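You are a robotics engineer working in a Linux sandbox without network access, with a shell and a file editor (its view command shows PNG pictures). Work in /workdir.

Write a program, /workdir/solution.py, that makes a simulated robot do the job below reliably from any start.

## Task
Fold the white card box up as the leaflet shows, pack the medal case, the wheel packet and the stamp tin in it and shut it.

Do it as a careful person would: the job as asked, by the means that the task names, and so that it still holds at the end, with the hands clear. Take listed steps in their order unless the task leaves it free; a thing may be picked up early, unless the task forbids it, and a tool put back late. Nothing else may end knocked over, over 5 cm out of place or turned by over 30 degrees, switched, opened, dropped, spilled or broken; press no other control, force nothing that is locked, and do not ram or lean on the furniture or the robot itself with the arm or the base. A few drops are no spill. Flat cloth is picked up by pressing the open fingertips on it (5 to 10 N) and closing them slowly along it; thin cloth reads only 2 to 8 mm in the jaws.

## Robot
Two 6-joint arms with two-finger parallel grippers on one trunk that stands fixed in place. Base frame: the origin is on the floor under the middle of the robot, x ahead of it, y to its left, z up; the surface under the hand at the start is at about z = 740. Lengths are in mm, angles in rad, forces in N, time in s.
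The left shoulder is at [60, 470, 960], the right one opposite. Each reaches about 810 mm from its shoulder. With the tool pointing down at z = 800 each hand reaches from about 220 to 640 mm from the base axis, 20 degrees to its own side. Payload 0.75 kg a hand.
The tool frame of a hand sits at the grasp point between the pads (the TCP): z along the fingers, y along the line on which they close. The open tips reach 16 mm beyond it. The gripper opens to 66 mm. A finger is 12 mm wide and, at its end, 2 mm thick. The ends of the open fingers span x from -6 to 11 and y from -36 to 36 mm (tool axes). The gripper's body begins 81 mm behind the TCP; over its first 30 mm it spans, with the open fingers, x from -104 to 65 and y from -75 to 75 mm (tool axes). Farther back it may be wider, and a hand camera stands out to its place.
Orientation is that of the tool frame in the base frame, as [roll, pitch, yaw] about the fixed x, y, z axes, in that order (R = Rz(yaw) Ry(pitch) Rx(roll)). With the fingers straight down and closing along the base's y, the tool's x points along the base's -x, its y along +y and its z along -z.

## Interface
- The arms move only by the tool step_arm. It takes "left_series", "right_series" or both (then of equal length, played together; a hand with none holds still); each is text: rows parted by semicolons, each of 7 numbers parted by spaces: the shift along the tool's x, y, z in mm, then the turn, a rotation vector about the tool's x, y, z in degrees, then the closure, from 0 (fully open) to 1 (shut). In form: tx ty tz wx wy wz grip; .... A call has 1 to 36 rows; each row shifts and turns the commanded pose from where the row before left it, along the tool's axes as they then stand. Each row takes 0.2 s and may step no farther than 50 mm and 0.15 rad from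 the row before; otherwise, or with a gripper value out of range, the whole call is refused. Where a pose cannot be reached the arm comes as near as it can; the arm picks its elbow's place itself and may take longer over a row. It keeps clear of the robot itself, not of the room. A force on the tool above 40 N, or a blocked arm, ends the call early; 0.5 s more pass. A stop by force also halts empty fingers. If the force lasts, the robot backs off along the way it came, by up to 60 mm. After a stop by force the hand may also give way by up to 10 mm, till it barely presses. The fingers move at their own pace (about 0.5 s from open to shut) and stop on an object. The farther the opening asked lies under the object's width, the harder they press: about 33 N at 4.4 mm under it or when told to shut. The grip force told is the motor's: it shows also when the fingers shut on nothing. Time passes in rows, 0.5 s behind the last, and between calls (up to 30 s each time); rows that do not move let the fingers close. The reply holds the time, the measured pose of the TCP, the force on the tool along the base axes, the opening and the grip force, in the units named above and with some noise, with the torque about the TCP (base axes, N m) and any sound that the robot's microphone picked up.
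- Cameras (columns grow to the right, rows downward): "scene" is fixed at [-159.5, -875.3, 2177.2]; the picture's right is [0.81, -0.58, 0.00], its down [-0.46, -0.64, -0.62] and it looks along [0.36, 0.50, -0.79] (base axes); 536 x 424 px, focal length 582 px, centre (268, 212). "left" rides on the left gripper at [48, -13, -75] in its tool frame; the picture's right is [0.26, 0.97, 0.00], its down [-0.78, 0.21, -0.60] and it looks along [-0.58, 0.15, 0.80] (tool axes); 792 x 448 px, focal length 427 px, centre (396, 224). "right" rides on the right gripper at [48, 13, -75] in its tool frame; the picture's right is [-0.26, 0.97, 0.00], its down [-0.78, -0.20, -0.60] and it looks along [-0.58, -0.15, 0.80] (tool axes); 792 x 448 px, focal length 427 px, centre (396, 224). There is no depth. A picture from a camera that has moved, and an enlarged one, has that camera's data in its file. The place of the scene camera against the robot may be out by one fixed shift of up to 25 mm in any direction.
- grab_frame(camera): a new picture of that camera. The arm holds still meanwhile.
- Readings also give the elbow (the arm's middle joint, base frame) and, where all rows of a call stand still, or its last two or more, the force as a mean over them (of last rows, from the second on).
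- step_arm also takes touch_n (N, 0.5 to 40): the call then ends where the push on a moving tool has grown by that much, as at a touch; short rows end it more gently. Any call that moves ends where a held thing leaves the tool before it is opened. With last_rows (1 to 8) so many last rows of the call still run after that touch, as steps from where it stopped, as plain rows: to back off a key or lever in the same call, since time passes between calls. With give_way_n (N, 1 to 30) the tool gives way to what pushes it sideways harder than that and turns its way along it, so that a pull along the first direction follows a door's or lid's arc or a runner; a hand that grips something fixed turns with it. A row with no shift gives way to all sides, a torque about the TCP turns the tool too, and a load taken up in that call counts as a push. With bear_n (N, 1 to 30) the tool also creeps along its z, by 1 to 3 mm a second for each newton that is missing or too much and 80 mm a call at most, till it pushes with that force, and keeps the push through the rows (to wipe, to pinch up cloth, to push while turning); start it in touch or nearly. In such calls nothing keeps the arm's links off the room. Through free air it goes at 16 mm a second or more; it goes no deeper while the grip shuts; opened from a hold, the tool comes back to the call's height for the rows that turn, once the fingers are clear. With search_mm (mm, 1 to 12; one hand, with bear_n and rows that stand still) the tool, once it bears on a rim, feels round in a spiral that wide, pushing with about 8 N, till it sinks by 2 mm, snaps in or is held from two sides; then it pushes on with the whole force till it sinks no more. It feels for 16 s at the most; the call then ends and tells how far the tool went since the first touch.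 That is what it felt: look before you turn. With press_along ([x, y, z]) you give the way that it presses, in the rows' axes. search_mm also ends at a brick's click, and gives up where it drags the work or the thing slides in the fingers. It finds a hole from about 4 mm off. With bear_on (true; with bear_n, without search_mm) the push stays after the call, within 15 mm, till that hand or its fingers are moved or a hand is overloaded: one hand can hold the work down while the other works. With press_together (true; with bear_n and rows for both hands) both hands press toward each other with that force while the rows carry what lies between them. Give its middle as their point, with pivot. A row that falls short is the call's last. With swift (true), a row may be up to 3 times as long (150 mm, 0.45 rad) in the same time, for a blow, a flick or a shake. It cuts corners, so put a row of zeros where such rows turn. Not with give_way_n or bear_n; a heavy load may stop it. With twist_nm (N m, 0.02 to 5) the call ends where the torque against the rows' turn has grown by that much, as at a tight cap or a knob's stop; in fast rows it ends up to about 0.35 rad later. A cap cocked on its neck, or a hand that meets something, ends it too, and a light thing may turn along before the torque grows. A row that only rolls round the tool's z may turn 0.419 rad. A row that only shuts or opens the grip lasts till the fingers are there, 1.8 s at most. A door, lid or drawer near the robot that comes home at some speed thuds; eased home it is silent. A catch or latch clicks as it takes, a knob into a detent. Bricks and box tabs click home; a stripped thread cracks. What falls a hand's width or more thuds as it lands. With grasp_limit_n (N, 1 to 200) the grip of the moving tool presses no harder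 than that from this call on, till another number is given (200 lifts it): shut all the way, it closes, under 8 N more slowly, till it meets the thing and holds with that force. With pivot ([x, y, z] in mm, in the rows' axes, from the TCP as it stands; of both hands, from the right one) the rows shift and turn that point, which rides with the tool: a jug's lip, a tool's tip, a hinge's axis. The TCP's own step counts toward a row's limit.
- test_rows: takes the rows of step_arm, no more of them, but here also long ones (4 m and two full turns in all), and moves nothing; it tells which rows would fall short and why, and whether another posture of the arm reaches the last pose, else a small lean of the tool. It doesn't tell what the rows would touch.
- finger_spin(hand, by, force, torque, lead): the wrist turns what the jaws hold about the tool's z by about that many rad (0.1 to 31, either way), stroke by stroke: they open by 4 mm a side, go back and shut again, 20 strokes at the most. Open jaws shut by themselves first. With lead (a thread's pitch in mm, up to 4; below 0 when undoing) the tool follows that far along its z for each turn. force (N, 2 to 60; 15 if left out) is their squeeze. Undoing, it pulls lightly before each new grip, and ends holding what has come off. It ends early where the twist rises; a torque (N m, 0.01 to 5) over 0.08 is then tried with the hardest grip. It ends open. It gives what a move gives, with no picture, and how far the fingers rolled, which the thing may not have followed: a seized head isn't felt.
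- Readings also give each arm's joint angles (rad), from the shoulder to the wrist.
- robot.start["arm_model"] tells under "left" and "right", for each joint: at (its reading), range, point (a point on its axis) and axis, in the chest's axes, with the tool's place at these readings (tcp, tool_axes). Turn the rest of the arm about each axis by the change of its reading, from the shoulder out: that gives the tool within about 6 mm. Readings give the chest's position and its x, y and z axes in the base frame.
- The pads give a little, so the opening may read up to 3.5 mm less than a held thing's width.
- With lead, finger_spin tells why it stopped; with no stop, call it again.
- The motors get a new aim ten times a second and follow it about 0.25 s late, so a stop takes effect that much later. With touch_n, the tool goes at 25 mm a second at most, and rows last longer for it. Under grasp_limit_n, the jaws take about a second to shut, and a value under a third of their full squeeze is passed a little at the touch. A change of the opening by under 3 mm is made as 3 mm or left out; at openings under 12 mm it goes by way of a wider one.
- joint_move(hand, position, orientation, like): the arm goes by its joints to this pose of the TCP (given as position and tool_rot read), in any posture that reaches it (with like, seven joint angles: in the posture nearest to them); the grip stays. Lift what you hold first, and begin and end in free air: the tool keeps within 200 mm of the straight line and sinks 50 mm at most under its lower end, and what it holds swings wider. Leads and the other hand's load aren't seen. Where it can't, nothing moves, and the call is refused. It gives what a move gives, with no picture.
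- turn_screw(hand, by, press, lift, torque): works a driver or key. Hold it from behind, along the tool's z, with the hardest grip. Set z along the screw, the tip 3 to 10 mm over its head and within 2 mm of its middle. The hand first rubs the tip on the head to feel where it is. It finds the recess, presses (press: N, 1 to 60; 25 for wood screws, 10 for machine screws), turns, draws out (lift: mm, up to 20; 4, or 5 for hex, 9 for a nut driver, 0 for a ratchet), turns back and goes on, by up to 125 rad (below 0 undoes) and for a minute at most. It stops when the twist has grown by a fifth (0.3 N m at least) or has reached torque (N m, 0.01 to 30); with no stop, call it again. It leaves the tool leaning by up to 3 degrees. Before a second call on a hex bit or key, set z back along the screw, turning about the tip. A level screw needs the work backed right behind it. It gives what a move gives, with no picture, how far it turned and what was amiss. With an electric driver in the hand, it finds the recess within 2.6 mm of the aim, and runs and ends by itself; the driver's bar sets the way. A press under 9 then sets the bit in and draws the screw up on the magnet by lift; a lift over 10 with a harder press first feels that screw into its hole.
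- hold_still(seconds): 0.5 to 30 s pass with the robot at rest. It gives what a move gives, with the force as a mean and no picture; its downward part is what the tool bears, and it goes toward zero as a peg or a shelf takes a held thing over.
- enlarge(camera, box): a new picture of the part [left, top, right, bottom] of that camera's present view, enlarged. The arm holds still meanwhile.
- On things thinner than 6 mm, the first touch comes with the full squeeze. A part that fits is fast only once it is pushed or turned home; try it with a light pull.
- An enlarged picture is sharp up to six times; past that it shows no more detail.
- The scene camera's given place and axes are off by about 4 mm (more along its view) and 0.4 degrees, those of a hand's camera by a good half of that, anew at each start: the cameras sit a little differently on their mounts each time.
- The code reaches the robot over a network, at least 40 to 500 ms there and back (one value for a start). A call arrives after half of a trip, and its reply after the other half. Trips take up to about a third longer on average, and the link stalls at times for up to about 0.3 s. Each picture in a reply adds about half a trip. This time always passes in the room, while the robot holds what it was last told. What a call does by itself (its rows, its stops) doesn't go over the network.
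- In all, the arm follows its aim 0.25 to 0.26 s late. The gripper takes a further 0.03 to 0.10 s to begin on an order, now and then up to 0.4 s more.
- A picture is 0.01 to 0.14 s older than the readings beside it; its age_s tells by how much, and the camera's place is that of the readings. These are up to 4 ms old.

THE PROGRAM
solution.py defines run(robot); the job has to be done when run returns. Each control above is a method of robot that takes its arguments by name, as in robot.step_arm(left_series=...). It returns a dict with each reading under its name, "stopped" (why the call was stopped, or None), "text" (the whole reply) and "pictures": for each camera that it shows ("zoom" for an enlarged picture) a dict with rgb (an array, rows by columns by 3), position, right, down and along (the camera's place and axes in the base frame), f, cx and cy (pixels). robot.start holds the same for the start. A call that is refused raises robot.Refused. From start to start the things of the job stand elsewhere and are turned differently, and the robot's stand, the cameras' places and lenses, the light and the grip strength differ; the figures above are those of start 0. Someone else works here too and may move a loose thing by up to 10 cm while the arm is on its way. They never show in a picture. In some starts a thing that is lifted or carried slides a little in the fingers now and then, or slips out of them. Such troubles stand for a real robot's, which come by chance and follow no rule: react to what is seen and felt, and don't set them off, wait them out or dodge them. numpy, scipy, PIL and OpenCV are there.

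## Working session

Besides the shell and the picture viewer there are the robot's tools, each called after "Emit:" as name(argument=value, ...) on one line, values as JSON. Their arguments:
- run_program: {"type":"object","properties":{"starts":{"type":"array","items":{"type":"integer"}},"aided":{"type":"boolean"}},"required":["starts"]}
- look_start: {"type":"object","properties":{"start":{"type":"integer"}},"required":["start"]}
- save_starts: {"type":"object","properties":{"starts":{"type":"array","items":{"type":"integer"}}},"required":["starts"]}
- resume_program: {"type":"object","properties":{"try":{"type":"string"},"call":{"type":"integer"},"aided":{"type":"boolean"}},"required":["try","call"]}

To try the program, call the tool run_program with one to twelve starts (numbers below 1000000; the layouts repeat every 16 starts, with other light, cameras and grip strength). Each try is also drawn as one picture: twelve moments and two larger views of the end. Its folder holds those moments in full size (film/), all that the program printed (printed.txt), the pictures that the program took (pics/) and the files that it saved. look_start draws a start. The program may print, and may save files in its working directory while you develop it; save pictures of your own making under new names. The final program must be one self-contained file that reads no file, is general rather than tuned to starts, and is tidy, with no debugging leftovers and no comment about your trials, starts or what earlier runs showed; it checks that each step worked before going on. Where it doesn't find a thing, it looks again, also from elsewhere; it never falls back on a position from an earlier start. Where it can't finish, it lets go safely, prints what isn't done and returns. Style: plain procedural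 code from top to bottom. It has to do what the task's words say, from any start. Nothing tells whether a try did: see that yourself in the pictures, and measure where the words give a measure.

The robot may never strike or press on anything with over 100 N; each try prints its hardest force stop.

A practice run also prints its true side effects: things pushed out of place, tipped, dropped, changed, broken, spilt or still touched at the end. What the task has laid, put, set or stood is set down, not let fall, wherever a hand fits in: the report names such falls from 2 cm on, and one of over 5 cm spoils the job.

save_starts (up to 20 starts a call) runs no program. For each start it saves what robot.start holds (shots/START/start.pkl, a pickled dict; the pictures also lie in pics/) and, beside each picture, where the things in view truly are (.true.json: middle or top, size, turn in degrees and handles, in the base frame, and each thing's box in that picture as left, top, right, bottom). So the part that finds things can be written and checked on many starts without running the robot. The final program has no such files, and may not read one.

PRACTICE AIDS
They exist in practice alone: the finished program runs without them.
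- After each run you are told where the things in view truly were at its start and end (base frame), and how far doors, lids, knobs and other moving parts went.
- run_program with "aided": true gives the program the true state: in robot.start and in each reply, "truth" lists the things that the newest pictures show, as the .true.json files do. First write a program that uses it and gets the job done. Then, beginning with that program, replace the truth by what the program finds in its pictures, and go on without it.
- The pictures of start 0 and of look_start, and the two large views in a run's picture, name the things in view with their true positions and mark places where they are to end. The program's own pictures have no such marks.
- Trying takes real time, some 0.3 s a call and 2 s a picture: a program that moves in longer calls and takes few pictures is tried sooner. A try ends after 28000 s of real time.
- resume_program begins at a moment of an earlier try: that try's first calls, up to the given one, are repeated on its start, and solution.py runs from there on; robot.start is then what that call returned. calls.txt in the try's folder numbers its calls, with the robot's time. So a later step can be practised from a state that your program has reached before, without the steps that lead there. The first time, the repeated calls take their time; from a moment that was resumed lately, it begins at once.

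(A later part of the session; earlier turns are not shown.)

View /workdir/pics/s.png

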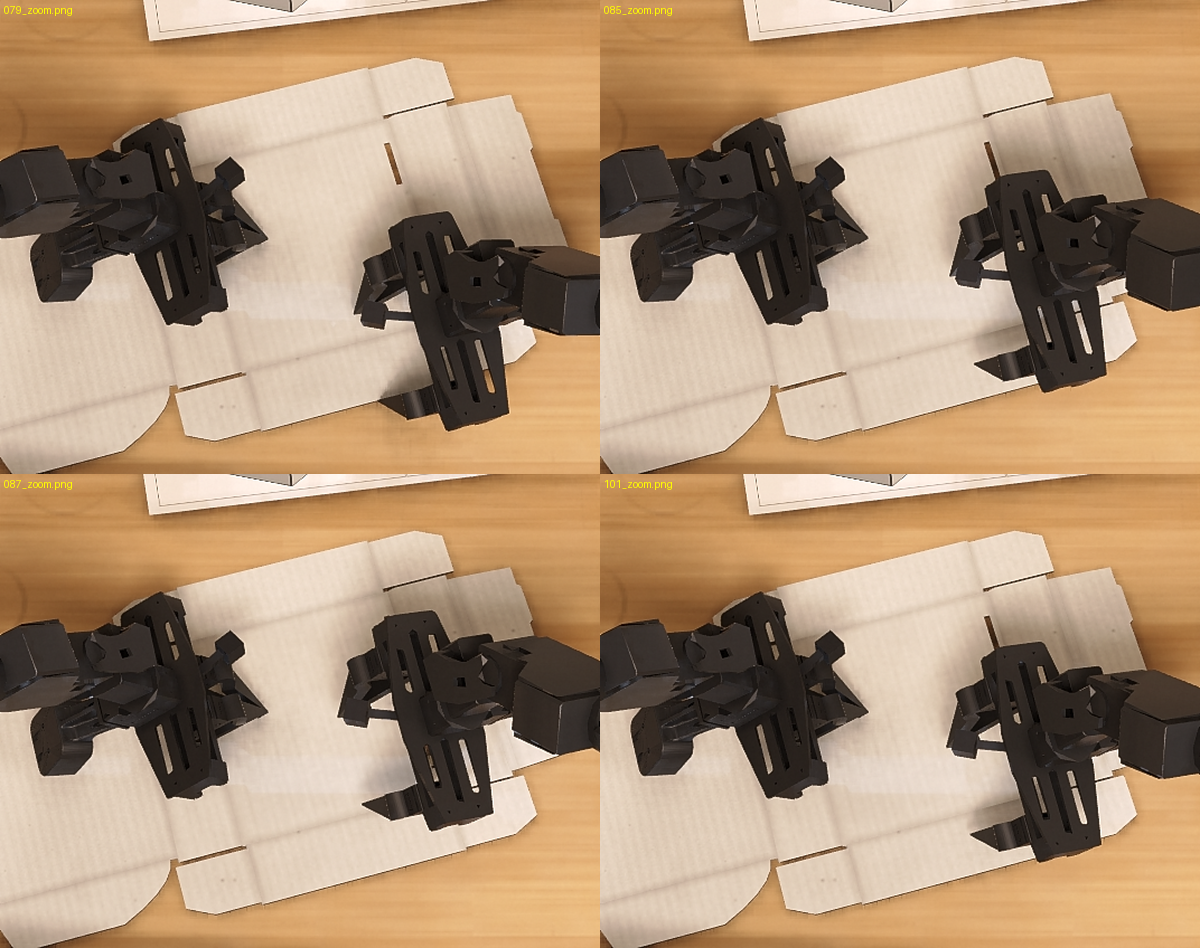

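```bash
cd /workdir/dev; cat sheet.py; python3 - <<'E'
s=open('dbg.py').read()
s=s.replace("""        if np.abs((new-state['box'])*[1,1,200])""","""        new=new+vec(1.3,-5.4,-0.010)
        if np.abs((new-state['box'])*[1,1,200])""")
open('dbg.py','w').write(s)
s=open('x4.py').read()
s=s.replace("load(robot); P","load(robot); state['box']=state['box']+vec(2,-5.4,-.01); P")
s=s.replace("for a in(10,25,40):\n        move(P,arc(a,N,","for a in(10,25,40,55,70,85):\n        move(P,arc(a,N-a/25,")
s=s.replace("P:[arc(a,0,0),flat(6,28),flat(6,4)]","P:[arc(a,0,0),flat(-20,50),flat(6,40),flat(6,4)]")
s=s.replace("move(P,flat(6,2),flat(0,2),step=3)\n    for a in(20,40,","move(P,flat(6,2),flat(0,4),step=3)\n    for a in(40,")
open('x4.py','w').write(s)
E
./mk.sh x4.py 034 b; python3 dry.py v | grep -E "cost|dry|rror|slide|Troub"
```

```text
import sys,glob
from PIL import Image, ImageDraw
# usage: sheet.py RUNPREFIX pattern [cols] [width] [indices]
d=sorted(glob.glob('/workdir/runs/'+sys.argv[1]+'*'))[0]
fs=sorted(glob.glob(d+'/pics/*'+sys.argv[2]+'*.png'))
cols=int(sys.argv[3]) if len(sys.argv)>3 else 2; w=int(sys.argv[4]) if len(sys.argv)>4 else 600
if len(sys.argv)>5: fs=eval('fs['+sys.argv[5]+']') if ':' in sys.argv[5] else [fs[int(i)] for i in sys.argv[5].split(',')]
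ims=[Image.open(f).convert('RGB') for f in fs]; ims=[i.resize((w,int(i.height*w/i.width)),Image.LANCZOS) for i in ims]
h=max(i.height for i in ims); S=Image.new('RGB',(cols*w,h*((len(ims)+cols-1)//cols)))
for k,i in enumerate(ims):
    ImageDraw.Draw(i).text((4,4),fs[k].split('/')[-1],fill=(255,255,0)); S.paste(i,(k%cols*w,k//cols*h))
S.save('/workdir/pics/s.png'); print(len(ims),S.size)
dry ok 53.100000000000016resume 034_start15 ['173', '571.0', 's', 'step_arm'] 571.0
```

Emit:
resume_program(try="034_start15", call=173, aided=true)

```text
start 15: the program ran to its end; ended at 632 s after 25 calls; force stops 0; side effects: sale box is still touched; picture: runs/037_start15/film.png
truly, at the start (base frame, mm): white card box middle [417.0, 15.0, 741.0], turned 21.0 degrees; medal case middle [570.0, -329.0, 750.0], turned -107.0 degrees; white card box inside top [416.0, 17.0, 743.0], turned 21.0 degrees; wheel packet middle [283.0, 394.0, 750.0], turned -119.0 degrees; stamp tin middle [459.0, -278.0, 749.0], turned -36.0 degrees; white card box back wall middle [379.0, 114.0, 741.0], turned to -0.0 degrees (shut 90.0, open 0.0); white card box left back ear middle [276.0, 73.0, 741.0], turned to 0.0 degrees (shut 90.0, open 0.0); white card box left front ear middle [353.0, -125.0, 741.0], turned to -0.0 degrees (shut 90.0, open 0.0); white card box lid middle [342.0, 207.0, 741.0], turned to 0.0 degrees (shut 90.0, open 0.0); white card box left lid wing middle [248.0, 174.0, 741.0], turned to 0.0 degrees (shut 90.0, open 0.0); white card box left side middle [314.0, -25.0, 741.0], turned to 0.0 degrees (shut 90.0, open 0.0); white card box front wall middle [455.0, -83.0, 741.0], turned to -0.0 degrees (shut 90.0, open 0.0); white card box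 right back ear middle [482.0, 153.0, 741.0], turned to 0.0 degrees (shut 90.0, open 0.0); white card box wall top middle [465.0, -109.0, 741.0], turned to -0.0 degrees (shut 90.0, open 0.0); white card box inner wall middle [475.0, -134.0, 741.0], turned to 0.0 degrees (shut 90.0, open 0.0); white card box right lid wing middle [435.0, 247.0, 741.0], turned to 0.0 degrees (shut 90.0, open 0.0)
truly, at the end (base frame, mm): white card box middle [414.0, -5.0, 741.0], turned 17.0 degrees; medal case middle [570.0, -329.0, 750.0], turned -107.0 degrees; white card box inside top [413.0, -3.0, 743.0], turned 17.0 degrees; wheel packet middle [283.0, 394.0, 750.0], turned -119.0 degrees; stamp tin middle [459.0, -278.0, 749.0], turned -36.0 degrees; white card box back wall middle [382.0, 96.0, 741.0], turned to 0.0 degrees (shut 90.0, open 0.0); white card box inner wall middle [454.0, -137.0, 771.0], turned to 0.8 degrees (shut 90.0, open 0.0); white card box right back ear middle [474.0, 124.0, 764.0], turned to -11.0 degrees (shut 90.0, open 0.0); white card box left back ear middle [290.0, 67.0, 764.0], turned to -9.6 degrees (shut 90.0, open 0.0); white card box wall top middle [452.0, -129.0, 746.0], turned to 72.3 degrees (shut 90.0, open 0.0); white card box right side middle [500.0, 22.0, 765.0], turned to 80.3 degrees (shut 90.0, open 0.0); white card box left side middle [325.0, -32.0, 765.0], turned to 76.2 degrees (shut 90.0, open 0.0); white card box front wall middle [445.0, -106.0, 742.0], turned to 0.8 degrees (shut 90.0, open 0.0); white card box right front ear middle [497.0, -64.0, 770.0], turned to 84.5 degrees (shut 90.0, open 0.0); white card box left front ear middle [376.0, -100.0, 772.0], turned to 86.0 degrees (shut 90.0, open 0.0); white card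 box lid middle [353.0, 192.0, 741.0], turned to -0.0 degrees (shut 90.0, open 0.0)
truly, parts that move: white card box back wall turns from 90 (shut) to 0 (open) degrees: -0 at the start, -0 to 0.3 on the way, 0 at the end; white card box left back ear turns from 90 (shut) to 0 (open) degrees: 0 at the start, -9.6 to 0 on the way, -9.6 at the end; white card box left front ear turns from 90 (shut) to 0 (open) degrees: -0 at the start, -0 to 93.1 on the way, 86 at the end; white card box lid turns from 90 (shut) to 0 (open) degrees: 0 at the start, 0 to 0 on the way, -0 at the end; white card box left lid wing turns from 90 (shut) to 0 (open) degrees: 0 at the start, 0 to 0 on the way, 0 at the end; white card box left side turns from 90 (shut) to 0 (open) degrees: 0 at the start, 0 to 76.3 on the way, 76.2 at the end; white card box front wall turns from 90 (shut) to 0 (open) degrees: -0 at the start, -1.1 to 11.1 on the way, 0.8 at the end; white card box right back ear turns from 90 (shut) to 0 (open) degrees: 0 at the start, -11.1 to 0 on the way, -11 at the end
7.715021859978247 [ 0. 60.  0.] [-0.   -0.64 -0.77]
  dn [-2.8 -1.  -0.9] op 29.8 in [-1.6  0.5 -0.7] un [-1.2  0.3 -0.7] 10:2/1/1 25:5/6/5 40:8/8/7 55:11/13/12 70:9/29/14 85:11/52/13 rest -0/13/-2 (array([414.,  -5.]), 17.0)
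   40:2/31/3 [ 4.2 -1.3  0.4] 65:3/46/8 [ 4.7 -3.6  0.9] 90:11/60/11 [ 3.4 -3.   2.3] 115:7/91/11 [ 3.7 -3.8  0.7] 140:3/121/10 [ 3.8 -4.4 -0.7] 165:-0/148/10 [ 3.6 -4.6 -0.2] rest 1/72/1 80/76/84/86 (array([414.,  -5.]), 17.0)
saved a 631.1
```

```bash
cd /workdir/dev; cat > x4.py <<'E'
def ff(*names): f=truth()[1]; return '/'.join('%.0f'%f[n] if n in f else '?' for n in names)
def run(robot):
    load(robot); P,H='right','left'; n=-Y; c=vec(0,-81.5,1.5); L=49.5
    W=('front','top','inner'); E=('side+','side-','front ear+','front ear-')
    def tool(t): return axes(lean(t,Y),Y)
    def out(a,r):
        a=np.radians(a); rad,i=np.cos(a)*n+np.sin(a)*UP,np.cos(a)*UP-np.sin(a)*n; return c+r*rad-1.5*i,rad,i
    def low(y,z,t,op,fy=0,fz=0): return pad_at(vec(0,y,z),tool(t),Y,op,vec(0,fy,fz))
    def arc(a,r,f,t): p,rad,i=out(a,r); return pad_at(p,tool(45),Y,66,-f*rad+t*i)
    grip=(vec(0,60,0),axes(lean(40,-Y),X)); 
    if np.abs(at(0*X,grip[1])[1]-pose_aimed(H)[1]).max()>.1: grip=(grip[0],axes(lean(40,-Y),-X))
    hold=lambda z=3,f=0,fx=0: hold_pose(grip,z,fx*n-f*UP); Hf=16
    move(P,low(-160,110,6,66)); move(P,low(-175,70,45,66)); move(P,low(-142,30,45,66),low(-142,8,45,66)); trim(P)
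    move(P,low(-142,1.4,45,66),low(-142,1.4,45,66,0,-8),step=3); o='dn %s'%err(P)
    both(3,**{H:[hold(3,Hf,6)],P:[low(-131,1.4,45,66,12,-6)]}); o+=' in %s %s'%(err(P),ff(*W))
    move(P,low(-131,1.4,45,66,12,0),step=3); o+=' %s'%ff(*W)
    for a in(10,20,30): move(P,arc(a,L,12-a/5,4),step=3); o+=' %d:%s'%(a,ff(*W))
    print(o); o=''; snap(110,(0,-60,0))
    for a,r in((35,42),(50,40),(65,40),(80,40),(92,41)): move(P,arc(a,r,0,6),step=3); o+=' %d:%s,%s %s'%(a,ff(*W),ff(*E),err(P))
    print(o); save('a'); snap(110,(0,-60,0)); take_view(P)
    for z,t,op,fz in((43,45,48,0),(42,25,44,-2),(38,10,40,-4),(30,4,36,-5),(24,0,30,-4),(20,-3,18,-2),(20,-3,4,0)):
        move(P,low(-82,z,t,op,4 if op>25 else 1,fz),step=3); print(z,t,op,ff(*W),ff(*E),err(P),state['reply'][P+'_opening'],state['reply'][P+'_finger_force'])
    snap(110,(0,-60,0))
    still(1); print(ff(*W)); move(P,low(-90,20,-3,24),low(-90,90,-3,24)); print(ff(*W),ff(*E),true_box()); snap(110,(0,-60,0)); save('b')
E
./mk.sh x4.py 037 a; python3 dry.py v | grep -E "cost|dry|rror|slide|Troub"
```

```text
dry ok 32.900000000000006resume 037_start15 ['197', '631.1', 's', 'step_arm'] 631.1
```

Emit:
resume_program(try="037_start15", call=197, aided=true)

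```text
start 15: the program ran to its end; ended at 674 s after 28 calls; force stops 0; side effects: sale box is still touched; picture: runs/038_start15/film.png
truly, at the start (base frame, mm): white card box middle [417.0, 15.0, 741.0], turned 21.0 degrees; medal case middle [570.0, -329.0, 750.0], turned -107.0 degrees; white card box inside top [416.0, 17.0, 743.0], turned 21.0 degrees; wheel packet middle [283.0, 394.0, 750.0], turned -119.0 degrees; stamp tin middle [459.0, -278.0, 749.0], turned -36.0 degrees; white card box back wall middle [379.0, 114.0, 741.0], turned to -0.0 degrees (shut 90.0, open 0.0); white card box left back ear middle [276.0, 73.0, 741.0], turned to 0.0 degrees (shut 90.0, open 0.0); white card box left front ear middle [353.0, -125.0, 741.0], turned to -0.0 degrees (shut 90.0, open 0.0); white card box lid middle [342.0, 207.0, 741.0], turned to 0.0 degrees (shut 90.0, open 0.0); white card box left lid wing middle [248.0, 174.0, 741.0], turned to 0.0 degrees (shut 90.0, open 0.0); white card box left side middle [314.0, -25.0, 741.0], turned to 0.0 degrees (shut 90.0, open 0.0); white card box front wall middle [455.0, -83.0, 741.0], turned to -0.0 degrees (shut 90.0, open 0.0); white card box right back ear middle [482.0, 153.0, 741.0], turned to 0.0 degrees (shut 90.0, open 0.0); white card box wall top middle [465.0, -109.0, 741.0], turned to -0.0 degrees (shut 90.0, open 0.0); white card box inner wall middle [475.0, -134.0, 741.0], turned to 0.0 degrees (shut 90.0, open 0.0); white card box right lid wing middle [435.0, 247.0, 741.0], turned to 0.0 degrees (shut 90.0, open 0.0)
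truly, at the end (base frame, mm): white card box middle [414.0, -4.0, 741.0], turned 18.0 degrees; medal case middle [570.0, -329.0, 750.0], turned -107.0 degrees; white card box inside top [414.0, -2.0, 743.0], turned 18.0 degrees; wheel packet middle [283.0, 394.0, 750.0], turned -119.0 degrees; stamp tin middle [459.0, -278.0, 749.0], turned -36.0 degrees; white card box back wall middle [382.0, 97.0, 742.0], turned to 0.0 degrees (shut 90.0, open 0.0); white card box inner wall middle [440.0, -84.0, 792.0], turned to 33.5 degrees (shut 90.0, open 0.0); white card box wall top middle [447.0, -108.0, 782.0], turned to 75.7 degrees (shut 90.0, open 0.0); white card box front wall middle [444.0, -96.0, 761.0], turned to 52.2 degrees (shut 90.0, open 0.0); white card box right front ear middle [495.0, -63.0, 768.0], turned to 84.5 degrees (shut 90.0, open 0.0); white card box left front ear middle [382.0, -99.0, 768.0], turned to 85.8 degrees (shut 90.0, open 0.0); white card box right back ear middle [472.0, 124.0, 765.0], turned to -11.1 degrees (shut 90.0, open 0.0); white card box left back ear middle [294.0, 68.0, 765.0], turned to -9.1 degrees (shut 90.0, open 0.0); white card box right side middle [498.0, 23.0, 766.0], turned to 85.7 degrees (shut 90.0, open 0.0); white card box left side middle [329.0, -31.0, 766.0], turned to 84.1 degrees (shut 90.0, open 0.0); white card box lid middle [352.0, 193.0, 742.0], turned to -0.0 degrees (shut 90.0, open 0.0)
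truly, parts that move: white card box back wall turns from 90 (shut) to 0 (open) degrees: -0 at the start, -0 to 3.4 on the way, 0 at the end; white card box left back ear turns from 90 (shut) to 0 (open) degrees: 0 at the start, -9.6 to 0 on the way, -9.1 at the end; white card box left front ear turns from 90 (shut) to 0 (open) degrees: -0 at the start, -0 to 110.7 on the way, 85.8 at the end; white card box lid turns from 90 (shut) to 0 (open) degrees: 0 at the start, -0.1 to 0 on the way, -0 at the end; white card box left lid wing turns from 90 (shut) to 0 (open) degrees: 0 at the start, 0 to 0 on the way, 0 at the end; white card box left side turns from 90 (shut) to 0 (open) degrees: 0 at the start, 0 to 91.7 on the way, 84.1 at the end; white card box front wall turns from 90 (shut) to 0 (open) degrees: -0 at the start, -1.1 to 92.8 on the way, 52.2 at the end; white card box right back ear turns from 90 (shut) to 0 (open) degrees: 0 at the start, -11.1 to 0 on the way, -11.1 at the end
dn [ 3.5 -0.3 -1.2] in [ 0.1  2.5 -0.7] 4/72/1 15/72/1 10:19/72/1 20:20/72/1 30:25/72/1
 35:30/72/1,80/79/84/86 [-4.5  7.4 -0.7] 50:40/72/1,80/79/84/86 [-4.   3.3 -1.7] 65:49/72/1,81/79/84/86 [-3.2 -1.7 -4.6] 80:79/71/1,81/79/90/92 [-3.3  2.2 -2. ] 92:91/65/1,82/80/104/107 [-2.2 -0.  -1.3]
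saved a 654.5
43 45 48 93/64/1 82/81/112/109 [0.3 0.8 2.5] 48.8 0.9
42 25 44 92/68/3 83/82/107/109 [-1.3 -0.8  1.1] 43.0 0.0
38 10 40 91/81/9 88/88/110/111 [-0.2  0.2  4.7] 41.6 4.5
30 4 36 91/80/19 90/91/110/111 [ 0.7  1.7 12. ] 39.4 11.5
24 0 30 91/76/30 92/92/109/109 [ 1.7  2.9 17.9] 36.0 17.5
20 -3 18 91/70/41 92/92/107/108 [ 1.8  8.1 21.6] 34.8 25.8
20 -3 4 89/94/66 91/90/90/90 [ 4.6  1.9 19.1] 12.4 25.9
89/94/66
52/76/34 86/84/84/86 (array([414.,  -4.]), 18.0)
saved b 673.0
```

```bash
cd /workdir/dev; python3 sheet.py 038 _ 3 520
```

```text
5 (1560, 822)
```

View /workdir/pics/s.png

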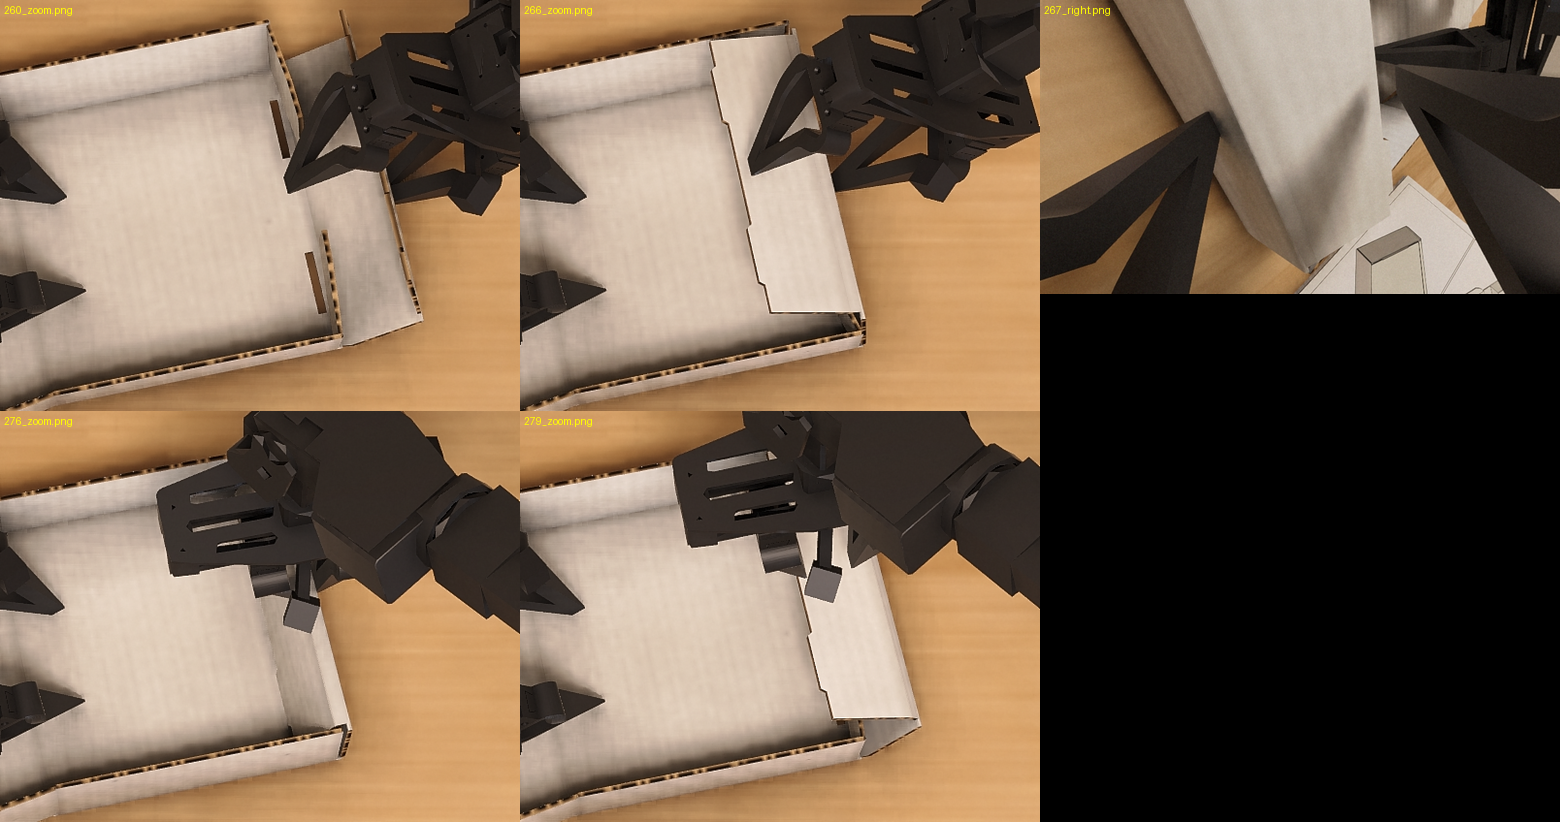

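```bash
cd /workdir/dev; cat > x4.py <<'E'
def ff(*names): f=truth()[1]; return '/'.join('%.0f'%f[n] if n in f else '?' for n in names)
def run(robot):
    load(robot); P,H='right','left'
    W=('front','top','inner'); E=('side+','side-','front ear+','front ear-')
    def tool(t): return axes(lean(t,Y),Y)
    def low(y,z,t,op,fy=0,fz=0): return pad_at(vec(0,y,z),tool(t),Y,op,vec(0,fy,fz))
    def tuck(psi,f,r=40):
        a=np.radians(psi); y,z=-74.7+r*np.cos(a)+1.5*np.sin(a),49.5-r*np.sin(a)+1.5*np.cos(a)
        t=np.radians(np.interp(psi,(-30,0,30,70),(38,18,5,-3))); op=(y+83)/np.cos(t)
        return low(-83,z-op*np.sin(t),np.degrees(t),op,np.interp(psi,(0,60),(5,1)),-f)
    move(P,low(-82,44,45,66,5),tuck(-30,0),tuck(-15,2),tuck(0,4),step=3); print(ff(*W),ff(*E),err(P))
    for psi in(12,24,36,48,60,72):
        f=5
        for k in range(4):
            move(P,tuck(psi,f),step=3); e=err(P); print(psi,f,ff(*W),ff(*E),e,state['reply'][P+'_opening'],state['reply'][P+'_finger_force'],boxF(P))
            if e[2]<5: break
            f+=5
    move(P,low(-83,10,-3,14,0,-2),low(-83,10,-3,2),step=3); still(1); print(ff(*W),ff(*E),err(P),state['reply'][P+'_opening'],state['reply']['text'][-300:])
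    move(P,low(-90,10,-3,24),low(-90,90,-3,24)); print(ff(*W),ff(*E),true_box()); snap(110,(0,-60,0)); save('b')
E
./mk.sh x4.py 038 a; python3 dry.py v | grep -E "cost|dry|rror|slide|Troub"
```

```text
dry ok 15.200000000000001resume 038_start15 ['212', '654.5', 's', 'step_arm'] 654.5
```

Emit:
resume_program(try="038_start15", call=212, aided=true)

```text
start 15: the program ran to its end; ended at 682 s after 17 calls; force stops 1, the hardest at 40 N; side effects: sale box is still touched; sale box front is still touched; sale box inner is still touched; picture: runs/039_start15/film.png
truly, at the start (base frame, mm): white card box middle [417.0, 15.0, 741.0], turned 21.0 degrees; medal case middle [570.0, -329.0, 750.0], turned -107.0 degrees; white card box inside top [416.0, 17.0, 743.0], turned 21.0 degrees; wheel packet middle [283.0, 394.0, 750.0], turned -119.0 degrees; stamp tin middle [459.0, -278.0, 749.0], turned -36.0 degrees; white card box back wall middle [379.0, 114.0, 741.0], turned to -0.0 degrees (shut 90.0, open 0.0); white card box left back ear middle [276.0, 73.0, 741.0], turned to 0.0 degrees (shut 90.0, open 0.0); white card box left front ear middle [353.0, -125.0, 741.0], turned to -0.0 degrees (shut 90.0, open 0.0); white card box lid middle [342.0, 207.0, 741.0], turned to 0.0 degrees (shut 90.0, open 0.0); white card box left lid wing middle [248.0, 174.0, 741.0], turned to 0.0 degrees (shut 90.0, open 0.0); white card box left side middle [314.0, -25.0, 741.0], turned to 0.0 degrees (shut 90.0, open 0.0); white card box front wall middle [455.0, -83.0, 741.0], turned to -0.0 degrees (shut 90.0, open 0.0); white card box right back ear middle [482.0, 153.0, 741.0], turned to 0.0 degrees (shut 90.0, open 0.0); white card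 box wall top middle [465.0, -109.0, 741.0], turned to -0.0 degrees (shut 90.0, open 0.0); white card box inner wall middle [475.0, -134.0, 741.0], turned to 0.0 degrees (shut 90.0, open 0.0); white card box right lid wing middle [435.0, 247.0, 741.0], turned to 0.0 degrees (shut 90.0, open 0.0)
truly, at the end (base frame, mm): white card box middle [416.0, -9.0, 755.0], turned 18.0 degrees; medal case middle [570.0, -329.0, 750.0], turned -107.0 degrees; white card box inside top [415.0, -7.0, 756.0], turned 18.0 degrees; wheel packet middle [283.0, 394.0, 750.0], turned -119.0 degrees; stamp tin middle [459.0, -278.0, 749.0], turned -36.0 degrees; white card box front wall middle [440.0, -84.0, 790.0], turned to 86.8 degrees (shut 90.0, open 0.0); white card box inner wall middle [435.0, -67.0, 797.0], turned to 103.4 degrees (shut 90.0, open 0.0); white card box wall top middle [439.0, -79.0, 816.0], turned to 46.1 degrees (shut 90.0, open 0.0); white card box back wall middle [383.0, 91.0, 743.0], turned to 5.5 degrees (shut 90.0, open 0.0); white card box left front ear middle [385.0, -97.0, 789.0], turned to 89.4 degrees (shut 90.0, open 0.0); white card box left back ear middle [296.0, 65.0, 764.0], turned to -8.9 degrees (shut 90.0, open 0.0); white card box right back ear middle [470.0, 122.0, 764.0], turned to -12.2 degrees (shut 90.0, open 0.0); white card box left side middle [332.0, -33.0, 779.0], turned to 89.9 degrees (shut 90.0, open 0.0); white card box right side middle [497.0, 21.0, 779.0], turned to 90.2 degrees (shut 90.0, open 0.0); white card box lid middle [351.0, 186.0, 742.0], turned to 2.4 degrees (shut 90.0, open 0.0); white card box right lid wing middle [446.0, 221.0, 742.0], turned to 0.3 degrees (shut 90.0, open 0.0)
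truly, parts that move: white card box back wall turns from 90 (shut) to 0 (open) degrees: -0 at the start, -0 to 5.5 on the way, 5.5 at the end; white card box left back ear turns from 90 (shut) to 0 (open) degrees: 0 at the start, -9.6 to 0 on the way, -8.9 at the end; white card box left front ear turns from 90 (shut) to 0 (open) degrees: -0 at the start, -0 to 111 on the way, 89.4 at the end; white card box lid turns from 90 (shut) to 0 (open) degrees: 0 at the start, -0.1 to 2.4 on the way, 2.4 at the end; white card box left lid wing turns from 90 (shut) to 0 (open) degrees: 0 at the start, 0 to 0 on the way, 0 at the end; white card box left side turns from 90 (shut) to 0 (open) degrees: 0 at the start, 0 to 91.7 on the way, 89.9 at the end; white card box front wall turns from 90 (shut) to 0 (open) degrees: -0 at the start, -0 to 91.3 on the way, 86.8 at the end; white card box right back ear turns from 90 (shut) to 0 (open) degrees: 0 at the start, -12.3 to 0 on the way, -12.2 at the end
91/74/11 86/86/108/111 [-0.6 -0.1  2.3]
12 5 91/87/8 91/91/110/111 [0.1 0.2 2.6] 49.0 2.7 [-11 -11  11]
24 5 91/86/14 92/92/109/110 [0.4 1.1 7. ] 47.6 5.2 [-15 -13  14]
24 10 91/85/15 92/92/109/110 [0.5 1.2 6.6] 47.4 4.9 [-13 -11  20]
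24 15 91/85/17 92/92/109/109 [0.2 1.2 6.5] 47.2 4.2 [-2 -5 24]
24 20 91/84/19 92/92/108/108 [0.4 1.1 5.6] 47.2 3.7 [-12 -11  26]
36 5 91/76/33 92/92/106/106 [0.4 2.1 9.4] 45.2 9.2 [-14 -12  18]
36 10 91/75/36 92/92/105/105 [0.6 2.1 8.2] 44.8 8.6 [-5 -6 20]
36 15 91/72/44 92/92/104/104 [0.8 1.3 5.5] 43.6 4.4 [-12 -10  22]
36 20 88/97/35 90/90/90/90 [-10.7  -0.4 -20. ] 42.8 1.7 [3 2 4]
  !stop t=672 stopped in row 1 (right hand): the held thing left the tool; the commanded pose is now the measured one [('r', array([4, 2, 0]))]
48 5 88/97/38 90/90/90/90 [ 0. -0.  0.] 40.4 2.2 [4 2 0]
60 5 86/62/83 90/90/89/89 [-3.9  1.8 -2.6] 32.8 15.5 [-17 -12  -1]
72 5 86/59/87 90/90/89/89 [-3.2  5.   1.7] 31.6 27.2 [-12  -7   2]
86/58/88 90/90/89/89 [-3.5 13.3  4.4] 31.6 , 16.68, -6.84]
right_ft_torque: [-0.06, 0.41, 0.0]
right_opening: 31.6
right_finger_force: 26.7
right_joint angles: [0.86, 0.923, 0.0, 1.073, -0.079, 1.138, 0.564]
right_elbow: [240.0, -262.0, 1094.0]
chest position: [0.0, -0.0, 960.0]
chest axes: [[1.0, 0.0, 0.0], [0.0, 1.0, 0.0], [0.0, 0.0, 1.0]]
  !stop t=681 stopped in row 9 (right hand): the force on the tool passed its limit at 40 N (the readings are from after the stop); the commanded pose is now the measured one [('r', array([ 4,  3, -2]))]
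87/46/103 90/90/89/89 (array([416.,  -9.]), 18.0)
saved b 681.4
```

```bash
cd /workdir; ls dev runs | head -100; wc -l dev/*.py
```

```text
dev:
L.py
a_base.py
b_model.py
c_vision.py
cal3.py
carve.py
d_motion.py
dbg.py
dry.py
e_box.py
f_fold.py
mk.sh
old
ortho.py
sheet.py
stiff.py
t.py
x1.py
x2.py
x3.py
x4.py

runs:
002_start15
003_start15
004_start0
005_start15
005_start2
006_start15
007_start15
007_start3
007_start9
008_start15
009_start15
010_start15
011_start15
012_start15
013_start15
014_start15
015_start15
016_start15
017_start15
018_start15
019_start15
020_start15
021_start15
022_start15
023_start15
024_start15
025_start15
026_start15
027_start15
028_start15
029_start15
030_start15
031_start15
032_start15
033_start15
034_start15
035_start15
036_start15
037_start15
038_start15
039_start15
  884 dev/L.py
   95 dev/a_base.py
   91 dev/b_model.py
  175 dev/c_vision.py
   32 dev/cal3.py
   16 dev/carve.py
  195 dev/d_motion.py
   80 dev/dbg.py
   36 dev/dry.py
  171 dev/e_box.py
   77 dev/f_fold.py
   15 dev/ortho.py
   12 dev/sheet.py
   14 dev/stiff.py
   10 dev/t.py
    2 dev/x1.py
   15 dev/x2.py
   11 dev/x3.py
   19 dev/x4.py
 1950 total
```

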